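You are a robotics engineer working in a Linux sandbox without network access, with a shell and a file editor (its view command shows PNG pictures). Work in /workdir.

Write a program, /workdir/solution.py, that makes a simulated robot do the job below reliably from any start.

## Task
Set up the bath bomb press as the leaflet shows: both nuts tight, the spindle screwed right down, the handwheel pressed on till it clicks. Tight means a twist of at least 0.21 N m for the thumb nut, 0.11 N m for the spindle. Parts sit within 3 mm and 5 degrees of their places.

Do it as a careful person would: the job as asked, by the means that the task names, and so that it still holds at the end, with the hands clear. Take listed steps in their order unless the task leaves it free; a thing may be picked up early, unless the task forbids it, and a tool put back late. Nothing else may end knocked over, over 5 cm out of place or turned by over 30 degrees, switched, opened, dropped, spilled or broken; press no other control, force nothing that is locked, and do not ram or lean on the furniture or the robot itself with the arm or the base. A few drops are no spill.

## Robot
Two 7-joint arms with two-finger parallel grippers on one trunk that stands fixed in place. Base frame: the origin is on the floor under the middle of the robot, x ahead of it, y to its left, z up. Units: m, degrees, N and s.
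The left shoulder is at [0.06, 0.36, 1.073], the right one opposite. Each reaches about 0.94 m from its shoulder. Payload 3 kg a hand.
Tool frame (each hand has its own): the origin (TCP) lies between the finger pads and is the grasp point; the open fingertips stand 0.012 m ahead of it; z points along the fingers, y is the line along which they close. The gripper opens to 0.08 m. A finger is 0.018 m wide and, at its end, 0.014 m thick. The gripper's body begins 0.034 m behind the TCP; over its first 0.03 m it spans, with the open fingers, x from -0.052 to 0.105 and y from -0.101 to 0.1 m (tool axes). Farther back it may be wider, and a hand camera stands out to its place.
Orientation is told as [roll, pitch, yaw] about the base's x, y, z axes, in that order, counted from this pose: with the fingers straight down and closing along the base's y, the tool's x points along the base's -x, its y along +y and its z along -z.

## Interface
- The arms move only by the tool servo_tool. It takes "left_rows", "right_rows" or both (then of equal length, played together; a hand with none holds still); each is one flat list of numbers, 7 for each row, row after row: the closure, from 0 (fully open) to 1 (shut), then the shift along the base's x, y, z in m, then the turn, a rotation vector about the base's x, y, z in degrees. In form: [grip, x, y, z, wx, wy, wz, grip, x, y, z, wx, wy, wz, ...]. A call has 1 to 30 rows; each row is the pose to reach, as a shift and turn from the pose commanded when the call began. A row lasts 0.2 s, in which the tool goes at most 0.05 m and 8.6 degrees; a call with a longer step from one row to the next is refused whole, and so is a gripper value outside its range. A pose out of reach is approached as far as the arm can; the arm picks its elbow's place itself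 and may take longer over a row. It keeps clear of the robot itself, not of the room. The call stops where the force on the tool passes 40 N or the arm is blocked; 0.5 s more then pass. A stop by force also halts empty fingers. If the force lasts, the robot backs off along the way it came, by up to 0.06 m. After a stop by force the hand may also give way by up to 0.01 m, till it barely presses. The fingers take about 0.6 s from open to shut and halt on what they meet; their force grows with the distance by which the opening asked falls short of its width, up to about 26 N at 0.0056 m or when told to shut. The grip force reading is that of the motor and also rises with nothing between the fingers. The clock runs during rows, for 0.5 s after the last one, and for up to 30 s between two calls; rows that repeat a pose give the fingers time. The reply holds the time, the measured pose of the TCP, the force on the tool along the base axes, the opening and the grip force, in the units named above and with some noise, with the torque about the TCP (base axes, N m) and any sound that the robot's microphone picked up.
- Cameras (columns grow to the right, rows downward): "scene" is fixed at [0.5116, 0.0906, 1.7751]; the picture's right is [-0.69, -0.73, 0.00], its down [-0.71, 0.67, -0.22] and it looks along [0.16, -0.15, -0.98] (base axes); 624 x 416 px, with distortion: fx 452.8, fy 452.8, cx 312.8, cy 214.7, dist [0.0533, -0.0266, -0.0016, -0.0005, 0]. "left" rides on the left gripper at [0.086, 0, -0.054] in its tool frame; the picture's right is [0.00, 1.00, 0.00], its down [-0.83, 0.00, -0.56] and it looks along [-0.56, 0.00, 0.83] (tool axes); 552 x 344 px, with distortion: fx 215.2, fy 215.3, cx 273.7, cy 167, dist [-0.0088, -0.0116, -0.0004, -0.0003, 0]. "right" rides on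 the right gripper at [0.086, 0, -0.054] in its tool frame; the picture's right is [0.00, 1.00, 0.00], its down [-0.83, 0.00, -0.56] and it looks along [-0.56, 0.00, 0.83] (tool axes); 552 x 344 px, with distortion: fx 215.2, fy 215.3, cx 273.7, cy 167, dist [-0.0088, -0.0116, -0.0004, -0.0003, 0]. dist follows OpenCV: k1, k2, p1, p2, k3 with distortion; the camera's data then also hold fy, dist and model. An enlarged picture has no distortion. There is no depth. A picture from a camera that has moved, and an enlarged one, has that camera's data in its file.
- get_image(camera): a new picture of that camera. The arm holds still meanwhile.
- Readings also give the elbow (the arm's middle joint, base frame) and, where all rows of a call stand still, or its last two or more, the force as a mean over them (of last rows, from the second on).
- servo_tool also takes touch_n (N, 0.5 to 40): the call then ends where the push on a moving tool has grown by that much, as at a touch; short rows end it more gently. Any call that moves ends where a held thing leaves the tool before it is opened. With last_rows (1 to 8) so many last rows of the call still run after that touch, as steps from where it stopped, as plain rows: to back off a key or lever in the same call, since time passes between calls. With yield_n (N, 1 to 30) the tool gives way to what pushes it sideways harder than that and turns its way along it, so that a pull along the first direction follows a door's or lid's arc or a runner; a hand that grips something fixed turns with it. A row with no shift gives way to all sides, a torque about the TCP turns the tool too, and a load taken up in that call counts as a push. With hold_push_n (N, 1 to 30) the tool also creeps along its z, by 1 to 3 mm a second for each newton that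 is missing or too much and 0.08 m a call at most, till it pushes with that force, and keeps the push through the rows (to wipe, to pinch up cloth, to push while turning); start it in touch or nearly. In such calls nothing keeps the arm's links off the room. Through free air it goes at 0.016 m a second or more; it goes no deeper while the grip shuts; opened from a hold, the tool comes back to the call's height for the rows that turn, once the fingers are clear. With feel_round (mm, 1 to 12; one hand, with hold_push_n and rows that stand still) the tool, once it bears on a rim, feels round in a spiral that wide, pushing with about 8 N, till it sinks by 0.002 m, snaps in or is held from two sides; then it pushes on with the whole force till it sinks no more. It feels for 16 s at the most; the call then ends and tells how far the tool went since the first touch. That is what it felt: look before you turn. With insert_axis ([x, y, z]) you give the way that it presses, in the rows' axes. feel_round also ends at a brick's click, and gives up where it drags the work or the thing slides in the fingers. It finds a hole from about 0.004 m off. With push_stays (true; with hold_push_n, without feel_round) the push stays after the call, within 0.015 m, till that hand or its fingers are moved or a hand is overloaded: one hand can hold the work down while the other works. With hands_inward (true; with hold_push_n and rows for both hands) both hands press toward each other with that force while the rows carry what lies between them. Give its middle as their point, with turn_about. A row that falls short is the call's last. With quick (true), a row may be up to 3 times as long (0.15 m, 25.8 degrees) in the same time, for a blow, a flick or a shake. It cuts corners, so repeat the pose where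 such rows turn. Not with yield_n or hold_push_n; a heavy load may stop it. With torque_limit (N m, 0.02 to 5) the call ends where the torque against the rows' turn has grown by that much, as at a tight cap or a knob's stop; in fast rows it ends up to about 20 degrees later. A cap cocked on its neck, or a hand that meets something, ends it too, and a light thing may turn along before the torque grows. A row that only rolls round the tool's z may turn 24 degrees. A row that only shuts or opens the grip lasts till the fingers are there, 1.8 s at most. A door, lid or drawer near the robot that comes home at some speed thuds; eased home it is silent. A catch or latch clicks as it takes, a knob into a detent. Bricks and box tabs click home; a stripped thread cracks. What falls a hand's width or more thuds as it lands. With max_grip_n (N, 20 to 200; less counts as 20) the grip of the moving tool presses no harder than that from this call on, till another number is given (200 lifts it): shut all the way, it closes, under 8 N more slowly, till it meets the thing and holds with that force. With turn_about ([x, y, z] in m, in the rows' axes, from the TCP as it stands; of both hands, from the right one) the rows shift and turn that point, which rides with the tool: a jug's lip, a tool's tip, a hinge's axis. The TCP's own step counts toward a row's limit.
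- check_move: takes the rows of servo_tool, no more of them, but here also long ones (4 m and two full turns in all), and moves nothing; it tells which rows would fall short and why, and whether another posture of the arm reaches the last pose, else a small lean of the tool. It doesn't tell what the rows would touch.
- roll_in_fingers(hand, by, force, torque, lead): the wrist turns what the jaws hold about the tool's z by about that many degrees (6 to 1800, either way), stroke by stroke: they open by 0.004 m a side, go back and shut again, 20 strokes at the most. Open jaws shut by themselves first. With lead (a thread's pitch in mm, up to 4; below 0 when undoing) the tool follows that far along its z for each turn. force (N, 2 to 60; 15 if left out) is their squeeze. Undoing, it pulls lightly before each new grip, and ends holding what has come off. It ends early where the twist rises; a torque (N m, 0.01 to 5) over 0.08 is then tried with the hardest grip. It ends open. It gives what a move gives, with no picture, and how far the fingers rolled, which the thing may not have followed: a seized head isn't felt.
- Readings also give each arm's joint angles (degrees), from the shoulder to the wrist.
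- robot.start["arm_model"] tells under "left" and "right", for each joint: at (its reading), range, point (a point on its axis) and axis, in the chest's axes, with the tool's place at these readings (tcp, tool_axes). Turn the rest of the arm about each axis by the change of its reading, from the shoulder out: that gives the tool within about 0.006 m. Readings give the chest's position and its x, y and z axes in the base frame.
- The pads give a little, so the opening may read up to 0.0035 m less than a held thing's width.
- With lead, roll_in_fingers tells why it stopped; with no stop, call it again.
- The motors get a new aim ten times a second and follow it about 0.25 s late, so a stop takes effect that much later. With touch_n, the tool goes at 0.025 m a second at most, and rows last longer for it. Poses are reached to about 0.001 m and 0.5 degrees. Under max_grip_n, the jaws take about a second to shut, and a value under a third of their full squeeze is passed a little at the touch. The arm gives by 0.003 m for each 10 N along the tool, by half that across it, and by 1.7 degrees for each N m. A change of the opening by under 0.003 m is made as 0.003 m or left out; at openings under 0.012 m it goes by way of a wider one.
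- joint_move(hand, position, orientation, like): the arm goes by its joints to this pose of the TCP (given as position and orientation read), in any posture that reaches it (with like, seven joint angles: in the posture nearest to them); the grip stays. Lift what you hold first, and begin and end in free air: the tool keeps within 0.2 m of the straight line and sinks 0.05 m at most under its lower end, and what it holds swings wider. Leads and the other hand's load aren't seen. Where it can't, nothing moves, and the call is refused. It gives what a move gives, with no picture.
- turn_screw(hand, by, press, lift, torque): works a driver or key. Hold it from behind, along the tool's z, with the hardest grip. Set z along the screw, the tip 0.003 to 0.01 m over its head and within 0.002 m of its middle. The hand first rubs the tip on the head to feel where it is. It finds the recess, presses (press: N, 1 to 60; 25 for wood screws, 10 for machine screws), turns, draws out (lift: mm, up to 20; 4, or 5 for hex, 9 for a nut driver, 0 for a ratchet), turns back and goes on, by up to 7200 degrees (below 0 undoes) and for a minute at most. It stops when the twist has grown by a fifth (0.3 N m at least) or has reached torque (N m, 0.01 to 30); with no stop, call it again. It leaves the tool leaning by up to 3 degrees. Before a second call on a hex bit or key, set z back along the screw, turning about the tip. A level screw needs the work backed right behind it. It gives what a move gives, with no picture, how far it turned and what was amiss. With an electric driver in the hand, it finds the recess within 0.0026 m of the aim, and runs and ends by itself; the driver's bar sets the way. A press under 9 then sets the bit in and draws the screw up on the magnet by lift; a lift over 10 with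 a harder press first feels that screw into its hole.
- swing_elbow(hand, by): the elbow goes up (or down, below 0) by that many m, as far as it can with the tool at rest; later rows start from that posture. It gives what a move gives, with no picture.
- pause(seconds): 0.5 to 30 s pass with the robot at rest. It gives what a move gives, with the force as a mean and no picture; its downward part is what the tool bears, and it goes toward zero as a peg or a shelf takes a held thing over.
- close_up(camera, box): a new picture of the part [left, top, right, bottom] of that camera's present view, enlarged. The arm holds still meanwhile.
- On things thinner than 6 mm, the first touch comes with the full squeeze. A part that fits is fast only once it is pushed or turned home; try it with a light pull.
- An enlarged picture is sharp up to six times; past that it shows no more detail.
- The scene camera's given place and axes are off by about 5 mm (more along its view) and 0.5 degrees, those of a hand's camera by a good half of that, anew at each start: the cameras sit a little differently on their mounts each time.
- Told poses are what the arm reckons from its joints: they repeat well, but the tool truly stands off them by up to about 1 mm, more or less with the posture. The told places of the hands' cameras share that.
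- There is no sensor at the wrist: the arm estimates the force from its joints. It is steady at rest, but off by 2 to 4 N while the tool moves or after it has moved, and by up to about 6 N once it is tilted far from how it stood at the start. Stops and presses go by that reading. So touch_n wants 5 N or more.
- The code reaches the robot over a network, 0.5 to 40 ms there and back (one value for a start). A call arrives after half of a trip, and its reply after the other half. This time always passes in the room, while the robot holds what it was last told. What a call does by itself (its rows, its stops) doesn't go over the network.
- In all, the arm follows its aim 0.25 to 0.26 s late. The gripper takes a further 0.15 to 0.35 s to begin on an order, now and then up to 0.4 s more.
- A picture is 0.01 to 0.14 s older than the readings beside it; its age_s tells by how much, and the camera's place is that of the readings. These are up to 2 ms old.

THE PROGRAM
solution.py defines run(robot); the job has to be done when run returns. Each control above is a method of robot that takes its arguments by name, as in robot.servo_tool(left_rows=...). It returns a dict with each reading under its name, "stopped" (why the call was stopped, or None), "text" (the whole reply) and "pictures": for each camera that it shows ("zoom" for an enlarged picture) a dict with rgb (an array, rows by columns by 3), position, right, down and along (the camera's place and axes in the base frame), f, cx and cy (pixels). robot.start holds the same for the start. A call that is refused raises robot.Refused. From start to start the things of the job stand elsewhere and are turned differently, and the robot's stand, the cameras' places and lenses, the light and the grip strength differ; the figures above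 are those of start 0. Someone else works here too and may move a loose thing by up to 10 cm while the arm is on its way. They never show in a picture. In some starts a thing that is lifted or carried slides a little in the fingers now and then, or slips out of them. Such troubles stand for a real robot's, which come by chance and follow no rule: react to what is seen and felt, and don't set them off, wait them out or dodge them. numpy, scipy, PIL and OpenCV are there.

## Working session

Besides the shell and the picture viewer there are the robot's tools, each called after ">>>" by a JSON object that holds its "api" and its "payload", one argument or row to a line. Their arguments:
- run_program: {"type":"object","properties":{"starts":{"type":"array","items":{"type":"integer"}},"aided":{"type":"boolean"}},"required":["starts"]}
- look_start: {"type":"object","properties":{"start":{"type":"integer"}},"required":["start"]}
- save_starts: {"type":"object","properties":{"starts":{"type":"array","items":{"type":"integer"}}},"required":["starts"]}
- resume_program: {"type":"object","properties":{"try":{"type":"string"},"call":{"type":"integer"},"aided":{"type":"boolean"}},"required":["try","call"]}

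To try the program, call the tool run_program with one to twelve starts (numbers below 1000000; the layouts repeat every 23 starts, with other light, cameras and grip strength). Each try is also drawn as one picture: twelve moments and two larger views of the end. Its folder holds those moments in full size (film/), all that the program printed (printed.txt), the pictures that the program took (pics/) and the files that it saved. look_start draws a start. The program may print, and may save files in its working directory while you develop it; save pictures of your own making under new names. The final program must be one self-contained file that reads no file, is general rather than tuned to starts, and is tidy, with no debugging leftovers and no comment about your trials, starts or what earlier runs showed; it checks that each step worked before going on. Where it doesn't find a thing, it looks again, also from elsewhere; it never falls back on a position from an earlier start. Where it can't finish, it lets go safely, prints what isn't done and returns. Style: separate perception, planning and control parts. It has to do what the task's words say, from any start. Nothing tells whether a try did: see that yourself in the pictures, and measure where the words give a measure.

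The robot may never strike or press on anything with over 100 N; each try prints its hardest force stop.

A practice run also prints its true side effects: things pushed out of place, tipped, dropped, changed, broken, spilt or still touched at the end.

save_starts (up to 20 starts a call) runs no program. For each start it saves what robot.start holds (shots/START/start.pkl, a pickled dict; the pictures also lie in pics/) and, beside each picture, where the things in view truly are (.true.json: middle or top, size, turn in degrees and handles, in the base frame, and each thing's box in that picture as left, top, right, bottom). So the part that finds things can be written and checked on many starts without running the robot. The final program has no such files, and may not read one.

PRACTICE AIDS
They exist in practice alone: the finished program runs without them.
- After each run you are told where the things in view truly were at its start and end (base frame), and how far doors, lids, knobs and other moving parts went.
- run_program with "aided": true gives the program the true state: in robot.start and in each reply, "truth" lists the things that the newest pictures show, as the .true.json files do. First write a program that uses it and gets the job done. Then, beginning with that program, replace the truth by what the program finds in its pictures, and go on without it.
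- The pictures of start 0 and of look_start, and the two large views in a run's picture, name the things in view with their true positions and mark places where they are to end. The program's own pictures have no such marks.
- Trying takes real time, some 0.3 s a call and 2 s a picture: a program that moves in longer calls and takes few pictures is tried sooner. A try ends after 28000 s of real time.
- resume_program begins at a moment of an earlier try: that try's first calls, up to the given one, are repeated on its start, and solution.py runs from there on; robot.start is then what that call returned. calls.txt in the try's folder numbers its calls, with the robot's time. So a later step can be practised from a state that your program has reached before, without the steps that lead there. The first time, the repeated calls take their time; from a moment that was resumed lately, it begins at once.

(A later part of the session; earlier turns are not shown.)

```bash
cd /workdir && cat src/p2*.py src/p3*.py
```

```text
# ======================================================================================
# Models: solids and edges of the parts, in millimetres from the middle of their base
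# ======================================================================================

TABLE = 0.74
WORK_AREA = (0.50, 1.02, -0.75, 0.75)


def circle(radius, z, face=1, wall=1, x=0, lobes=(0, 0), step=2.5):
    """An edge as points, tangents and the normals of the two faces that meet there."""
    angle = spaced(0, 360, min(30, np.degrees(step / radius)))
    out, along = toward(angle), toward(angle + 90)
    count, depth = lobes
    phase = np.radians(count * angle)[:, None]
    tangents = unit(radius * along - depth * count * np.sin(phase) * out)
    points = x * X + (radius + depth * np.cos(phase)) * out + z * Z
    return np.stack([points * MM, tangents, np.tile(face * Z, (len(out), 1)), wall * np.cross(tangents, Z)], 1)


def line(start, end, first, second, step):
    start, end = np.array(start, float), np.array(end, float)
    along = unit(end - start)
    return np.array([[(start + s * along) * MM, along, first, second] for s in spaced(0, length(end - start), step)])


def rectangle(half_x, half_y, z, face=1, x=0, step=5):
    corners = np.array([(-1, -1, 1), (1, -1, 1), (1, 1, 1), (-1, 1, 1)]) * (half_x, half_y, z) + x * X
    return np.vstack([line(corners[k - 1], corners[k], face * Z, np.cross(unit(corners[k] - corners[k - 1]), Z), step)
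                      for k in range(4)])


def flank(radius, low, high, x=0, step=2.5):
    """The outline of a cylinder's side, as rows of a point on the axis and the radius."""
    return MM * np.array([(x, 0, z, radius) for z in spaced(low, high, step)])


class Shape:
    """What a kind of thing looks like and how much room it takes.

    tilts: the leans at which it may be found; None for things that always lie flat.
    period: the turn about z after which it looks the same; 0 for round things.
    dull: only its outline shows, not its creases.
    grain: ridges that help to spot it, though their exact places aren't known.
    """

    def __init__(self, name, solids, edges=(), flanks=(), colour=None, tilts=None, period=0, dull=False, grain=()):
        self.name, self.solids, self.colour = name, solids, colour
        self.tilts, self.period, self.dull = tilts, period, dull
        self.edges = np.vstack([np.zeros((0, 4, 3)), *edges])
        self.flanks = np.vstack([np.zeros((0, 4)), *flanks])
        every = max(1, (len(self.edges) + 2 * len(self.flanks)) // 80)
        self.rough = np.vstack([self.edges[::every], *grain]), self.flanks[::every]
        corners = np.vstack([solid.skin(0.05)[0] for solid in solids])
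        self.centre = (corners.min(0) + corners.max(0)) / 2
        self.radius = length(corners - self.centre).max()
        self.skin = np.vstack([solid.skin(max(6 * MM, self.radius / 10))[0] for solid in solids])
        self.body = solids[0].skin(self.radius / 3)

    def distance(self, points):
        return np.min([solid.distance(points) for solid in self.solids], 0)

    def outline(self, eyes, rough=False):
        """For each eye: the edge points, their tangents, and which of them face it."""
        edges, flanks = self.rough if rough else (self.edges, self.flanks)
        points, tangents, first, second = np.moveaxis(edges, 1, 0)
        facing = [eyes @ normals.T > dot(normals, points) for normals in (first, second)]
        facing = facing[0] ^ facing[1] if self.dull else facing[0] | facing[1]
        middles, radii = flanks[:, :3], flanks[:, 3:]
        level = (eyes[:, None] - middles) * (1, 1, 0)
        cosine = np.minimum(radii / (length(level)[..., None] + 1e-9), 1)
        near = middles + radii * cosine * unit(level)
        aside = radii * np.sqrt(1 - cosine ** 2) * np.cross(Z, unit(level))
        points = np.concatenate([np.broadcast_to(points, (len(eyes), *points.shape)), near + aside, near - aside], 1)
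        tangents = np.vstack([tangents, np.tile(Z, (2 * len(middles), 1))])
        return points, tangents, np.hstack([facing, np.ones((len(eyes), 2 * len(middles)), bool)])


class Thing:
    """A shape at a pose."""

    def __init__(self, shape, pose):
        self.shape, self.pose = shape, pose

    @property
    def centre(self):
        return to_world(self.pose, self.shape.centre)

    def distance(self, points):
        return self.shape.distance(to_local(self.pose, points))

    def hides(self, points, eye):
        points, eye = to_local(self.pose, points), to_local(self.pose, eye)
        ray = unit(eye - points)
        close = length(np.cross(self.shape.centre - points, ray)) < self.shape.radius
        hidden = np.zeros(len(points), bool)
        if close.any():
            hidden[close] = np.any([solid.hides(points[close], eye, 0.5 * MM) for solid in self.shape.solids], 0)
        return hidden


POSTS = (-72, 72)
STAND = Shape(
    'stand',
    [Block(0, 12.3, (-100, 100, -55, 55)), Round(31.5, 12.3, 19.4, bore=26),
     *(Round(7, 12.3, 135, x=x) for x in POSTS), *(Round(4, 135, 164.5, x=x) for x in POSTS)],
    [rectangle(100, 55, 12.3), circle(31.5, 19.3), circle(26, 19.3, wall=-1),
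     *(circle(radius, z, x=x, step=2) for x in POSTS for radius, z in ((7, 135), (3, 165)))],
    [*(flank(7, 45, 135, x, step=4) for x in POSTS), *(flank(4, 136, 163, x, step=2) for x in POSTS)],
    colour='teal', period=180)
CUP = Shape(
    'cup', [Round(25.5, 0, 31, bore=23), Round(23, 0, 5)],
    [circle(25.5, 0, face=-1), circle(25.3, 31.3), circle(23, 32, wall=-1)], [flank(25.5, 1, 30)],
    colour='pink', tilts=(0, 20, 70, 90, 110, 160, 180))
SLEEVE = Shape(
    'sleeve', [Round(29.5, 0, 57, bore=26)],
    [circle(29.5, 0, face=-1), circle(29.4, 57.5), circle(26, 56.7, wall=-1)], [flank(29.5, 1, 56, step=4)],
    tilts=(0, 18, 75, 90))
PLUNGER = Shape(
    'plunger', [Round(25.5, 0, 31.5), Round(11, 31.5, 72.5)],
    [circle(25.5, 0, face=-1), circle(25.5, 31.5), circle(10.4, 73, step=2)], [flank(25.5, 1, 30), flank(11, 33, 71)],
    colour='purple', tilts=(0, 18, 70, 90, 110))
CROSSBAR = Shape(
    'crossbar', [Block(0, 12, (-87, 87, -15, 15)), Round(11.8, 12, 16.4, bore=6.2)],
    [rectangle(87, 15, 12), rectangle(87, 15, 0, face=-1), circle(11.8, 16.2, step=2), circle(6.2, 16.8, wall=-1, step=2),
     *(circle(4.5, 12, wall=-1, x=x, step=2) for x in POSTS)],
    colour='teal', tilts=(0,), period=180)
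NUT = Shape(
    'thumb nut', [Round(14.6, 5.5, 15, bore=4.2), Round(8.5, 0, 5.5, bore=4.2)],
    [circle(14.6, 15), circle(14.6, 5.5, face=-1), circle(4.3, 15, wall=-1, step=1.5), circle(8.5, 0, face=-1)],
    [flank(14.6, 6, 14.5)], colour='brass', tilts=(0, 25, 55, 90, 125, 155, 180))
SPINDLE = Shape(
    'spindle', [Round(13.8, 36, 52), Round(5.7, 0.5, 36), Round(5, 52, 63.5)],
    [circle(13.8, 36, face=-1), circle(13.8, 52), circle(4.4, 64), circle(4.4, 0, face=-1)],
    [flank(5.5, 1, 35, step=2), flank(13.8, 36, 52, step=2), flank(5, 52, 63, step=2)], tilts=(60, 75, 90, 105),
    grain=[*(line(13.8 * out + 39 * Z, 13.8 * out + 49 * Z, out, out, 5) for out in toward(np.arange(0, 360, 30))),
           *(circle(5, z, face=0)[::2] for z in range(4, 34, 4))])
WHEEL = Shape(
    'handwheel', [Round(25.5, 14.5, 25.3), Round(11.5, 0, 14.5)],
    [circle(25.5, 25.3, lobes=(8, 1.3)), circle(25.5, 14.5, face=-1, lobes=(8, 1.3)), circle(11.5, 0, face=-1),
     circle(5.6, 0, face=-1, wall=0, step=1.2)],
    [flank(26, 15, 25), flank(11.5, 0, 14)], colour='black', tilts=(0, 20, 45, 90, 160, 180), period=45, dull=True)
BOARD = Shape(
    'board', [Block(0, 10, (-115, 115, -120, 120))], [rectangle(115, 120, 9.5, step=8)], colour='wood', period=180)
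RAILS = Shape('rails', [Block(10, 20, (x - 4, x + 4, -26, 26)) for x in (-45, 45)])
RAIL_HEIGHT = 0.010
HOLDER = Shape('holder', [Round(13.5, 10, 50)], [circle(13.5, 50), circle(6.5, 50, wall=-1)], colour='wood')
HOLDER_ON_BOARD = shift([-0.055, 0.080, 0])
PLATES = (BOARD.solids[0], STAND.solids[0])
LEAFLET = Shape(
    'leaflet', [Block(0, 265, (-210, 210, -96, 96), (-210, 210, -2, 2))],
    [line((-210, -96, 2), (210, -96, 2), Z, -Y, 10),
     *(line((x, -96, 2), (x, -30, 184), Z, -Y, 10) for x in (-210, 210))], period=360)
TABLE_EDGE = Shape('table edge', [Block(-30, 0, (0, 30, -500, 500))], [line((0, -500, 0), (0, 500, 0), Z, -X, 12)])
WALL = Shape('wall', [Block(0, 800, (-900, 700, -100, 0))], [line((30, 0, 0), (650, 0, 0), Z, Y, 12)])

FINGER = Shape('finger', [Block(-8, 12.5, (-9, 9, 0, 15), (-9, 9, 0, 14)),
                          Block(-34, -8, (-10.5, 10.5, 11, 27), (-9, 9, 0, 15))])
PALM = Shape('palm', [Block(-100, -34, (-32, 32, -101, 101), (-20, 20, -101, 101)),
                      Block(-78, -34, (66, 106, -20, 20)), Block(-112, -78, (20, 70, -15, 15), (55, 100, -15, 15)),
                      Block(-82, -38, (-52, -25, -16, 16)), Round(46, -160, -100), Block(-150, -115, (-25, 25, 40, 85))])
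LINK = Shape('link', [Round(65, -65, 65)])


def fingers(tool, opening):
    return [Thing(FINGER, tool @ about(Z, side) @ shift(opening / 2 * Y)) for side in (0, 180)]


# ======================================================================================
# Perception
# ======================================================================================

# Bounds on log(red / green), log(blue / green) and log(green), against the table's grey.
COLOURS = {
    'teal': ((-2, -0.09), (-0.25, 0.25), (-2, 2)),
    'pink': ((0.29, 2), (-0.10, 0.25), (-2, 2)),
    'purple': ((0.05, 0.5), (0.15, 2), (-2, 2)),
    'brass': ((-0.2, 1), (-4, -0.56), (-2, 2)),
    'wood': ((0, 0.45), (-0.55, -0.14), (-1, 2)),
    'black': ((-0.25, 0.2), (-0.16, 0.2), (-4, -0.36)),
}
CLIPPED = 0.98

# How far a pose may be from its guess: shifts (m) and turns (degrees) along three axes.
FLAT = np.array([0.05, 0.05, 0.2 * MM, 0.03, 0.03, 30])
LOOSE = np.array([0.02, 0.02, 0.01, 20, 20, 20])
HELD = np.array([4 * MM, 0.3 * MM, 4 * MM, 0.7, 8, 1])
GUIDE = np.array([1.5 * MM, 1.5 * MM, 0.2 * MM, 0.05, 0.05, 0.5])
ON_THREAD = np.array([0.5 * MM, 0.5 * MM, 2 * MM, 0.05, 0.05, 0.5])
FIXED = np.array([0.01 * MM, 0.01 * MM, 0.01 * MM, 0.01, 0.01, 0.01])
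MOUNT = np.array([2.5 * MM, 2.5 * MM, 4 * MM, 0.3, 0.3, 0.3])
RADIANS = np.array([1, 1, 1] + [np.pi / 180] * 3)

Match = namedtuple('Match', 'edges colour count')
Sighting = namedtuple('Sighting', 'points gradients offsets strengths scales')


def moved(pose, twist, point):
    return shift(twist[:3]) @ turn_in_place(pose, twist[3:], point)


def sample(image, pixels):
    """The image's values at these pixels; zero outside it."""
    height, width = image.shape[:2]
    column, row = np.moveaxis(np.rint(np.clip(pixels, -1, 9999)).astype(int), -1, 0)
    inside = (column >= 0) & (row >= 0) & (column < width) & (row < height)
    values = image.reshape(height * width, -1)[np.where(inside, row * width + column, 0)]
    return values * inside[..., None], inside


class Camera:
    """What is learnt about a hand camera: the error of its mount, and its colour cast."""

    def __init__(self):
        self.mount = np.zeros(6)
        self.grey = np.zeros(3)

    def balance(self, views):
        spots = grid(np.arange(0.6, 0.95, 0.01), np.arange(-0.6, 0.6, 0.01), [TABLE])
        seen = [sample(view.logs[:240], view.project(spots)[0]) for view in views]
        logs = np.vstack([values[inside] for values, inside in seen])
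        warmth = logs[:, 0] - logs[:, 2]
        low, high = np.percentile(warmth, [15, 50])
        self.grey = np.median(logs[(warmth >= low) & (warmth <= high)], 0)


class View:
    """An undistorted picture from a hand camera."""

    def __init__(self, picture, camera, tool, opening):
        self.camera, self.tool = camera, tool
        self.hands = fingers(tool, opening)
        left, _, right = np.linalg.svd(np.transpose([picture[key] for key in ('right', 'down', 'along')]))
        self.told = shift(picture['position'])
        self.told[:3, :3] = left @ right
        self.focal, self.middle = picture['f'], np.array([picture['cx'], picture['cy']])
        self.rgb = picture['rgb']
        self.image = cv2.GaussianBlur(np.sqrt(self.rgb.astype(np.float32) / 255), (0, 0), 0.8)
        self.glare = self.image[..., 1] > CLIPPED
        self.heeded = np.ones(self.rgb.shape[:2], np.uint8)
        self.maps = {}

    @property
    def logs(self):
        return np.log(255 * self.image ** 2 + 8)

    @property
    def pose(self):
        return self.told @ shift(self.camera.mount[:3]) @ turn(self.camera.mount[3:])

    def project(self, points):
        local = to_local(self.pose, points)
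        depth = np.maximum(local[..., 2:], 1e-3)
        return self.focal * local[..., :2] / depth + self.middle, depth[..., 0]

    def scale(self, point):
        """Pixels to a metre at this point."""
        return self.focal / max(0.05, self.project(point)[1])

    def shows(self, point):
        return bool(sample(self.image, self.project(point)[0])[1])

    def without(self, things, colour=None, outlined=()):
        """A copy whose maps leave out these things and this colour; of plates and the outlined, the outline only."""
        view = copy.copy(self)
        view.heeded, view.maps = self.heeded.copy(), {}
        if colour:
            patches = cv2.blur(self.colour_map(colour), (9, 9)) > 0.6
            view.heeded[cv2.dilate(patches.astype(np.uint8), np.ones((15, 15))) > 0] = 0
        for thing in (*things, *self.hands):
            for solid in thing.shape.solids:
                pixels, depth = self.project(to_world(thing.pose, solid.skin(min(0.03, thing.shape.radius / 5))[0]))
                if (depth > 0.02).sum() < 3:
                    continue
                hull = cv2.convexHull(np.rint(pixels[depth > 0.02]).astype(np.int32))
                cv2.polylines(view.heeded, [hull], True, 0, 5)
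                if solid not in PLATES and thing not in outlined:
                    cv2.fillConvexPoly(view.heeded, hull, 0)
        return view

    def edge_map(self, blur):
        """Edges as vectors of twice their normal's angle, spread over some pixels."""
        level = max(0, round(2 * np.log2(blur)))
        if 'edges' not in self.maps:
            dx, dy = (cv2.Sobel(self.image, cv2.CV_32F, *order) / 4 for order in ((1, 0), (0, 1)))
            doubled = np.dstack([dot(dx, dx) - dot(dy, dy), 2 * dot(dx, dy)])
            power = length(doubled)
            angle = np.arctan2(doubled[..., 1], doubled[..., 0]) / 2
            rows, columns = np.indices(power.shape, np.float32)
            beside = [cv2.remap(power, columns + s * np.cos(angle), rows + s * np.sin(angle), cv2.INTER_LINEAR)
                      for s in (-1, 1)]
            ridge = (power >= np.maximum(*beside)) * self.heeded
            self.maps['edges'] = doubled * (ridge / (power + 0.05 ** 2))[..., None]
        if level not in self.maps:
            sigma = 2 ** (level / 2)
            field = cv2.GaussianBlur(self.maps['edges'], (0, 0), sigma) * np.float32(2.5 * sigma)
            self.maps[level] = field / np.maximum(length(field), 1)[..., None]
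< truncated lines 297-399 >
...if other is not thing]
    strengths, coloured, heeded, visible = [np.zeros(0)], 0, 0, 0
    for view in views:
        seen = view.sight(thing, others, reach * MM)
        if seen is None:
            continue
        strengths.append(seen.strengths)
        if thing.shape.colour:
            points, normals = thing.shape.body
            points = to_world(thing.pose, points - MM * normals)
            facing = dot(unit(origin(view.pose) - points), normals @ thing.pose[:3, :3].T) > 0.3
            pixels = view.project(points[facing & view.unhidden(points, others)])[0]
            colour, glare, heed = (sample(layer, pixels)[0] for layer in (view.colour_map(thing.shape.colour), view.glare, view.heeded))
            coloured += np.maximum(colour, 0.5 * glare * heed).sum()
            heeded += heed.sum()
            visible += len(pixels)
    strengths = np.concatenate(strengths)
    colour = coloured / max(heeded, 0.35 * visible) if visible else 1.0
    return Match(strengths.sum() / (len(strengths) + 3), colour, len(strengths))


def agreement(shape, poses, views, blur):
    """A quick score for many poses of a shape, which ignores what hides what."""
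    body, normals = (values[::max(1, len(values) // 30)] for values in shape.body)
    scores = []
    for batch in np.array_split(poses, len(poses) // 2000 + 1):
        edges = colour = edge_count = colour_count = 0
        for view in views:
            to_camera = relative(view.pose, batch)
            eyes = -np.einsum('nji,nj->ni', to_camera[:, :3, :3], origin(to_camera))
            points, tangents, facing = shape.outline(eyes, rough=True)
            to_camera = to_camera.astype(np.float32)
            points = to_world(to_camera, points.astype(np.float32))
            tangents = tangents.astype(np.float32) @ np.swapaxes(to_camera[:, :3, :3], 1, 2)
            flat = points[..., :2] / np.maximum(points[..., 2:], 1e-3)
            du, dv = np.moveaxis(tangents[..., :2] - flat * tangents[..., 2:], -1, 0)
            field = view.edge_map(blur * view.scale(np.median(origin(poses), 0)))
            field = sample(field, view.focal * flat + view.middle)[0]
            response = (field[..., 0] * (dv * dv - du * du) - 2 * field[..., 1] * du * dv) / (du * du + dv * dv + 1e-9)
            edges, edge_count = edges + dot(response, facing), edge_count + facing.sum(1)
            if shape.colour:
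                facing = eyes @ normals.T > dot(normals, body)
                points = to_world(to_camera, body - 2 * MM * normals)
                pixels = view.focal * points[..., :2] / np.maximum(points[..., 2:], 1e-3) + view.middle
                colour = colour + dot(sample(view.colour_map(shape.colour), pixels)[0][..., 0], facing)
                colour_count = colour_count + facing.sum(1)
        scores.append(edges / (edge_count + 5) + 0.5 * colour / (colour_count + 1))
    return np.concatenate(scores)


def grounded(shape, turns):
    """These attitudes, as poses that rest on a level surface with the centre over its origin."""
    lowest = to_world(turns, shape.skin)[..., 2].min(1)
    return shift(-(turns[:, :3, :3] @ shape.centre) * (1, 1, 0) - lowest[:, None] * Z) @ turns


def attitudes(shape, step):
    """The ways a shape may be found resting."""
    fine = np.degrees(2 * step / shape.radius)
    rests = []
    for tilt in shape.tilts or (0,):
        ways = spaced(0, 360, fine / max(1e-3, np.sin(np.radians(tilt))))
        spins = spaced(0, shape.period, fine)
        rests += [about(Z, way) @ about(Y, tilt) @ about(Z, spin) for way in ways for spin in spins]
    rests = grounded(shape, np.array(rests))
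    return np.concatenate([rests, shift(RAIL_HEIGHT * Z) @ rests]) if shape is CROSSBAR else rests


def floor_under(points, things):
    """The height of the table, board or stand under these points."""
    floor = np.full(points.shape[:-1], TABLE)
    for thing in things:
        plate = thing.shape.solids[0]
        if plate in PLATES:
            over = plate.distance(to_local(thing.pose, points) * (1, 1, 0) + 5 * MM * Z) < 0
            floor[over] = TABLE + plate.levels[-1]
    return floor


def perches(things, area, step):
    """Points on the upper faces of these things, within an area."""
    points = [to_world(thing.pose, skin[normals[:, 2] > 0.9])
              for thing in things for skin, normals in (solid.skin(step) for solid in thing.shape.solids if solid not in PLATES)]
    points = np.vstack([np.zeros((0, 3)), *points])
    return points[((points[:, :2] > area[::2]) & (points[:, :2] < area[1::2])).all(1)]


def likely_spots(shape, views, area, known, step, press):
    """Free places on the table, the boards or the press where the views show something of the shape's kind."""
    spots = grid(np.arange(area[0], area[1], step), np.arange(area[2], area[3], step), [TABLE])
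    if shape.tilts is None:
        if shape.colour is None:
            return spots
        middles = spots + 0.01 * Z
    else:
        spots[:, 2] = floor_under(spots, known)
        spots = np.vstack([spots, perches(press, area, step)])
        middles = spots + (0.014 if shape is SPINDLE else 1.4 * shape.centre[2]) * Z
    total = count = 0
    for view in views:
        cue = cv2.GaussianBlur(view.colour_map(shape.colour), (0, 0), min(shape.radius / 4, 0.01) * view.scale(middles.mean(0)))
        values, inside = sample(cue, view.project(middles)[0])
        total, count = total + values[:, 0], count + inside
    cue = total / np.maximum(count, min(2, len(views)))
    for thing in known:
        if shape.tilts is None:
            cue[thing.distance(spots + 5 * MM * Z) < 0.04] = 0
        elif thing.shape not in (BOARD, STAND):
            cue[thing.distance(spots + 0.012 * Z) < 3 * MM] = 0
    best = np.argsort(-cue)[:2500 if press else 1500]
    least = 0.5 if shape is SPINDLE and not press else 0.25
    return spots[best[cue[best] > least * cue.max()]] if cue.max() > 0.1 else spots[:0]


def overlap(shape, poses, things):
    """By how much a shape at each of these poses sinks deeper into the things than the models are rough."""
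    points = to_world(poses, shape.skin[::1 + len(shape.skin) // 100])
    return np.max([np.zeros(len(poses)), *(-2 * MM - thing.distance(points).min(1) for thing in things)], 0)


def distinct(shape, poses, scores, count):
    """The best poses that differ from each other."""
    centres, chosen = to_world(poses, shape.centre[None])[:, 0], []
    scores = scores.copy()
    while len(chosen) < count and scores.max() > -9:
        best = scores.argmax()
        chosen.append(poses[best])
        alike = angle_between(axis_of(poses), axis_of(poses[best])) < 35
        if shape.period >= 180:
            alike &= np.abs(axis_of(poses, 0) @ axis_of(poses[best], 0)) > 0.9
        scores[alike & (length(centres - centres[best]) < 0.3 * shape.radius)] = -9
    return np.array(chosen)


def climb(shape, poses, views, step):
    """Improves each pose by trying small changes of it, ever finer."""
    random = np.random.default_rng(0)
    free = np.array([1, 1, 0.8, 0.25, 0.25, 1] if shape.tilts else [1, 1, 0, 0, 0, 1])
    for size in step * np.array([1, 0.8, 0.6, 0.45, 0.3]):
        twists = random.normal(size=(len(poses), 50, 6)) * free * 0.7 * np.repeat([size, np.degrees(size / shape.radius)], 3)
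        twists[:, 0] = 0
        centres = to_world(poses, shape.centre[None])
        trials = shift(twists[..., :3] + centres) @ turn(twists[..., 3:]) @ shift(-centres) @ poses[:, None]
        scores = agreement(shape, trials.reshape(-1, 4, 4), views, 0.7 * size).reshape(len(poses), -1)
        poses = trials[np.arange(len(poses)), scores.argmax(1)]
    return poses, scores.max(1)


def merit(thing, found, views):
    """Favours the pose that explains the most. Ridges fit many poses, so there the area covered counts."""
    value = (found.edges * min(1, 0.5 + found.colour) - 0.4) * np.sqrt(found.count)
    if thing.shape is SPINDLE:
        for view in views:
            scale = view.scale(thing.centre) * MM
            covered = view.heeded - view.without([thing]).heeded
            value += (covered * (view.colour_map(None) - 0.2)).sum() / scale ** 2 / 60
    return value


def convincing(found):
    return found.edges > 0.5 and found.colour > 0.3 and found.count >= 20


def absent(found):
    return found.edges < 0.42 and found.count >= 20


def unrest(thing, known):
    """How far a part floats over, or sinks into, whatever it could rest on."""
    points = to_world(thing.pose, thing.shape.skin)
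    return abs(min([points[:, 2].min() - TABLE, *(other.distance(points).min() for other in known)]))


def best_fit(shape, poses, views, known, step, spread, axes=np.eye(4), resting=False):
    """The best fitting thing that grows out of these poses; None if none convinces."""
    def grown(pose):
        thing = Thing(shape, pose)
        refine([thing], views, known, spread, np.array([0.6, 0.4, 0.3, 0.2, 0.15, 0.12]) * step / MM, axes)
        found = match(thing, views, known, step / MM / 6)
        doubt = 0.5 * max(0, unrest(thing, known) / MM - 3) if resting else 0
        return merit(thing, found, views) - doubt, thing, found

    _, thing, found = best = max(map(grown, poses), key=lambda fit: fit[0])
    if resting and shape in (NUT, WHEEL):
        disc = shape.solids[0]
        flipped = thing.pose @ shift((disc.low + disc.high) * Z) @ about(X, 180)
        _, thing, found = max(best, grown(flipped), key=lambda fit: fit[0])
    return thing if convincing(found) else None


def find(shape, views, known, area=WORK_AREA, guess=None, press=()):
    """Searches an area of the table for a thing of this shape; None if there is none.

    Where the press's parts are given, the search covers them too, as after a fall.
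    """
    if not views:
        return None
    step = float(np.clip(shape.radius / 12, 5 * MM, 15 * MM))
    outlined = [thing for thing in press if thing.shape is not shape]
    views = [view.without(known, 'teal' if shape.colour is None and shape.tilts and not press else None, outlined)
             for view in views]
    spots = likely_spots(shape, views, area, known, step, press)
    poses = [] if guess is None else [guess]
    if len(spots):
        rests = attitudes(shape, step)
        if shape is LEAFLET:
            rests = rests[axis_of(rests, 1)[:, 0] > 0.8]
        seeds = (shift(spots)[:, None] @ rests).reshape(-1, 4, 4)
        scores = agreement(shape, seeds, views, 0.8 * step)
        if press:
            best = np.argsort(-scores)[:3000]
            seeds, scores = seeds[best], scores[best] - 20 * overlap(shape, seeds[best], press)
        seeds, scores = climb(shape, distinct(shape, seeds, scores, 14), views, step)
        poses += list(distinct(shape, seeds, scores - 20 * overlap(shape, seeds, press), 5))
    found = poses and best_fit(shape, poses, views, known, step, LOOSE if shape.tilts else FLAT, resting=bool(shape.tilts))
    return found if found and overlap(shape, found.pose[None], press)[0] < 2 * MM else None


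def refit(thing, views, known, spread, scatter=3 * MM, turns=(0,)):
    """Measures a thing that is close to where it was; tells whether it was there."""
    others = [other for other in known if other is not thing]
    offsets = scatter * np.array([(0, 0, 0), X, -X, Y, -Y])
    poses = [shift(offset) @ thing.pose @ about(Z, angle) for angle in turns for offset in offsets]
    found = best_fit(thing.shape, poses, views, others, max(5 * MM, scatter), spread)
    if found:
        thing.pose = found.pose
    return bool(found)


def steadied(view, landmarks, others):
    """A copy of a view whose camera is placed by the landmarks in it."""
    view = copy.copy(view)
    view.told, view.camera = view.pose, copy.copy(view.camera)
    view.camera.mount = np.zeros(6)
    refine(landmarks, [view], others, FIXED, (3, 2, 1.5, 1, 0.7), cameras=[view.camera])
    return view


def gauge(held, views, known):
    """The held part's pose in the frame of the first view's tool, after any slide; None if it isn't seen."""
    views, tool, shape = [view.without([]) for view in views], views[0].tool, held.shape
    x, z, pitch, skew = grid(*[np.arange(-12, 13, 3) * MM] * 2, np.arange(-30, 31, 7.5),
                             np.arange(-24, 25, 12) if shape is SPINDLE else [0]).T
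    slides = tool @ shift(np.outer(x, X) + np.outer(z, Z)) @ about(Z, skew) @ about(Y, pitch) @ held.pose
    poses = [tool @ held.pose, *distinct(shape, slides, agreement(shape, slides, views, 2 * MM), 3)]
    found = best_fit(shape, poses, views, known, 5 * MM, HELD, tool)
    return found and relative(tool, found.pose)


def find_fixtures(boards, views):
    """The holder and the rails that one of the boards carries."""
    frames = np.array([board.pose @ about(Z, half) for board in boards for half in (0, 180)])
    frame = frames[agreement(HOLDER, frames @ HOLDER_ON_BOARD, views, 3 * MM).argmax()]
    holder = Thing(HOLDER, frame @ HOLDER_ON_BOARD)
    return [holder, Thing(RAILS, frame)] if refit(holder, views, [], FLAT) else []


def find_table_edge(views, limit):
    """The table's near edge, with the x axis of its pose pointing across the table."""
    x, yaw = grid(np.arange(limit - 0.25, limit, 0.005), np.arange(-15, 15.1, 0.5)).T
    poses = shift(np.outer(x, X) + TABLE * Z) @ about(Z, yaw)
    return Thing(TABLE_EDGE, poses[agreement(TABLE_EDGE, poses, views, 4 * MM).argmax()])


def find_wall(views, edge):
    """The wall that the table's right end stands against; of likely lines, the nearest."""
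    poses = edge.pose @ shift(np.outer(np.arange(-0.48, -0.9, -0.004), Y))
    scores = agreement(WALL, poses, views, 4 * MM)
    return Thing(WALL, poses[np.argmax(scores >= 0.7 * scores.max())])


def around(point, half):
    return point[0] - half, point[0] + half, point[1] - half, point[1] + half


class Scene:
    """Everything found so far, apart from what a hand holds."""

    def __init__(self):
        self.things, self.fitted = [], []
        self.stand = self.edge = None

    def add(self, thing):
        if thing:
            self.things.append(thing)
        return thing

    def forget(self, thing):
        self.things, self.fitted = self.others(thing), [part for part in self.fitted if part is not thing]

    @property
    def press(self):
        return [self.stand, *self.fitted]

    def others(self, thing):
        return [other for other in self.things if other is not thing]

    def loose(self, shape):
        return [thing for thing in self.things if thing.shape is shape and thing not in self.fitted]

    def riders(self, plate):
        """The things that rest on a board or on the stand."""
        return [thing for thing in self.others(plate)
                if thing.shape.solids[0] not in PLATES and floor_under(thing.centre[None], [plate])[0] > TABLE]

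    def carry(self, things, change):
        for thing in things:
            thing.pose = change @ thing.pose
```

```bash
cd /workdir && cat dev/off.py; grep -n "find\b\|o100\|o249\|o257" runs/035_start9/log.txt | grep -i spindle | head; grep -n -i "spindle" runs/035_start4/log.txt | grep -v "in grown" | head -8; grep -n -i "find.*spindle" runs/031_start3/log.txt | head -20; nproc
```

```text
import sys,pickle,time,os
os.environ['OMP_NUM_THREADS']='1';os.environ['OPENBLAS_NUM_THREADS']='1'
import glob
for f in sorted(glob.glob('/workdir/src/p[1-4]_*.py')): exec(compile(open(f).read(),f,'exec'))
cv2.setNumThreads(1)
from PIL import Image
np.set_printoptions(precision=4,suppress=True,linewidth=200)
def load(path):
    D=pickle.load(open(path,'rb'));T=None
    if isinstance(D,tuple): D,T=D
    cams={'left':Camera(),'right':Camera()};V=[]
    for d in D:
        tool=shift(d['p']);tool[:3,:3]=d['R'];v=View(d['pic'],cams[d['hand']],tool,d.get('open',0.08));v.tag=d['tag'];v.hand=d['hand'];V.append(v)
    return V,cams,T
def draw(view,things,scale=1):
    im=cv2.resize(view.rgb,None,fx=scale,fy=scale,interpolation=cv2.INTER_CUBIC)
    for t in things:
        s=view.sight(t,[o for o in things if o is not t],0.8*MM)
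        if s is None: continue
        for u,w in zip((view.project(s.points)[0]+.5)*scale-.5,s.strengths): cv2.circle(im,tuple((u*16).round().astype(int)),12,(0,255,0) if w>.5 else (255,0,0),-1,cv2.LINE_AA,4)
    return im
def sheet(ims,cols,out='/tmp/m.png'):
    ims=list(ims)
    while len(ims)%cols: ims.append(ims[0]*0)
    Image.fromarray(np.vstack([np.hstack(ims[k:k+cols]) for k in range(0,len(ims),cols)])).save(out)
NAMES={'stand':'stand','cup':'cup','sleeve':'sleeve','plunger':'plunger','crossbar':'crossbar','thumb nut':'nut','spindle':'spindle','handwheel':'handwheel','board':'board','leaflet':'leaflet'}
def err(thing,T):
    c=[t for t in T if t['name'].split()[-1]==NAMES[thing.shape.name]]
    t=min(c,key=lambda t:length(np.array(t['centre'])-thing.centre));d=(thing.centre-t['centre'])*1000
    if thing.shape in(BOARD,LEAFLET): return 'd%.0f y%.1f'%(length(d[:2]),(heading(axis_of(thing.pose,0))-t['yaw']+45)%90-45)
    return 'd%.1f t%.0f'%(length(d),angle_between(axis_of(thing.pose),Z)-t['tilt'])
SHAPES={s.name:s for s in list(globals().values()) if isinstance(s,Shape)}
def restore(k):
    V,cams,T=load('/workdir/runs/010_start%d/data.pkl'%k);K,C=pickle.load(open('/tmp/k%d.pkl'%k,'rb'))
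    for h in C: cams[h].mount,cams[h].grey=C[h]
    return V,cams,T,[Thing(SHAPES[n],p) for n,p in K]
def state(path):
    st=pickle.load(open(path,'rb')); sc=Scene()
    for n,p,f in st['things']:
        t=sc.add(Thing(SHAPES[n],p))
        if f: sc.fitted.append(t)
    sc.stand=sc.loose(STAND)[0]; sc.edge=Thing(TABLE_EDGE,st['edge']); return sc
def goal(sc,along,h):
    p=to_world(sc.stand.pose,along*MM*X); return shift([p[0],p[1],TABLE+h*MM])@about(Z,heading(axis_of(sc.stand.pose,0)))
import json
def cases(run):
    d='/workdir/runs/'+run; C=pickle.load(open(d+'/cases.pkl','rb'))
    J=[(f,json.load(open(f))) for f in sorted(glob.glob(d+'/pics/*zoom.json'))]
    pos=np.array([j['position'] for f,j in J]); foc=np.array([j['f'] for f,j in J]); cx=np.array([[j['cx'],j['cy']] for f,j in J])
    def view(m):
        k=(length(pos-origin(m['told']))*1e4+abs(foc-m['focal'])+length(cx-m['middle'])).argmin(); f,j=J[k]
        cam=Camera(); cam.mount,cam.grey=m['mount'],m['grey']
        v=View(dict(j,rgb=np.array(Image.open(f[:-4]+'png').convert('RGB'))),cam,m['tool'],m['opening']); v.told=m['told']; return v
    for c in C: c['V']=lambda c=c:[view(m) for m in c['views']]; c['K']=[Thing(SHAPES[n],p) for n,p in c['known']]; c['S']=SHAPES[c['shape']]
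    return C
104:   94/ 114 #58    find  spindle [ 0.8115 -0.2291  0.7661] t94 ERR [-0.5 -1.1  2.1] t90 e0.60 c1.00 n328 o100
319:  872/1239 #326    find  spindle [ 0.8002 -0.2222  0.7641] t89 ERR [-0.8 -0.2  0.1] t90 e0.70 c1.00 n220 o249
332:  910/1287 #343    find  spindle [ 0.695  -0.1961  0.7647] t90 ERR [-1.  -0.1  0.7] t90 e0.72 c1.00 n242 o257
104:   96/ 113 #62    find  spindle [ 0.867  -0.2069  0.7635] t90 ERR [ 1.   0.1 -0.5] t90 e0.58 c1.00 n303 o100
412: 1066/1418 #428    find  spindle [ 0.8599 -0.2054  0.7644] t90 ERR [-0.1  0.6  0.4] t90 e0.72 c1.00 n194 o330
413: 1066/1430 #428   plan spindle right cost 1.9 lean 13 w28/38 final False
414: 1088/1444 #434    refine in pick spindle [ 0.86   -0.2054  0.7641] t90 ERR [-0.   0.6  0.1] t90 by [ 0.1 -0.1 -0.3] e0.73 c1.00 n77 o331 
425: 1117/1476 #449    find  spindle [ 0.6876 -0.2145  0.7638] t90 ERR [-0.4 -0.5 -0.2] t90 e0.69 c1.00 n242 o338
426: 1117/1478 #449   plan spindle right cost 2.5 lean 38 w28/38 final True
427: 1129/1487 #454    refine in pick spindle [ 0.6877 -0.2145  0.7637] t90 ERR [-0.3 -0.5 -0.3] t90 by [ 0.1  0.  -0. ] e0.67 c1.00 n106 o339 
436: 1153/1519 #467    gauge spindle [ 0.6879 -0.0347  0.9399] t1 ERR [-0.1  0.3  0.9] t0 e0.76 c1.00 n222 slid [-0.1  0.1 -0.6] [ 0.   0.5 -0.1] o346
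104:   80/  96 #57    find spindle None e0.37 c1.00 n202 o101
110:   80/  98 #57    find spindle None e0.34 c1.00 n206 o107
322:  535/ 490 #311    find spindle None e0.34 c1.00 n345 o279
328:  548/ 503 #320    find spindle None e0.24 c1.00 n211 o285
334:  571/ 520 #331    find spindle None e0.24 c1.00 n280 o291
340:  594/ 537 #342    find spindle None e0.33 c1.00 n359 o297
346:  614/ 553 #352    find spindle None e0.31 c1.00 n294 o303
353:  639/ 571 #364    find spindle None e0.32 c1.00 n316 o309
359:  655/ 584 #373    find spindle None e0.17 c1.00 n291 o315
365:  675/ 599 #384    find spindle None e0.15 c1.00 n184 o321
371:  695/ 613 #395    find  spindle [ 0.9419 -0.3798  0.755 ] t92 ERR [0.9 0.2 0. ] t92 e0.74 c1.00 n298 o327
378:  704/ 620 #401    find  spindle [ 0.9414 -0.3798  0.7553] t92 ERR [0.4 0.2 0.3] t92 e0.76 c1.00 n222 o334
398:  754/ 661 #428    find  spindle [ 0.9365 -0.3829  0.7545] t90 ERR [-0.5  0.1  0.5] t90 e0.76 c1.00 n216 o353
412:  813/ 723 #450    find  spindle [ 0.7989 -0.4134  0.7629] t77 ERR [-0.1  0.6  0.9] t77 e0.74 c1.00 n236 o361
2
```

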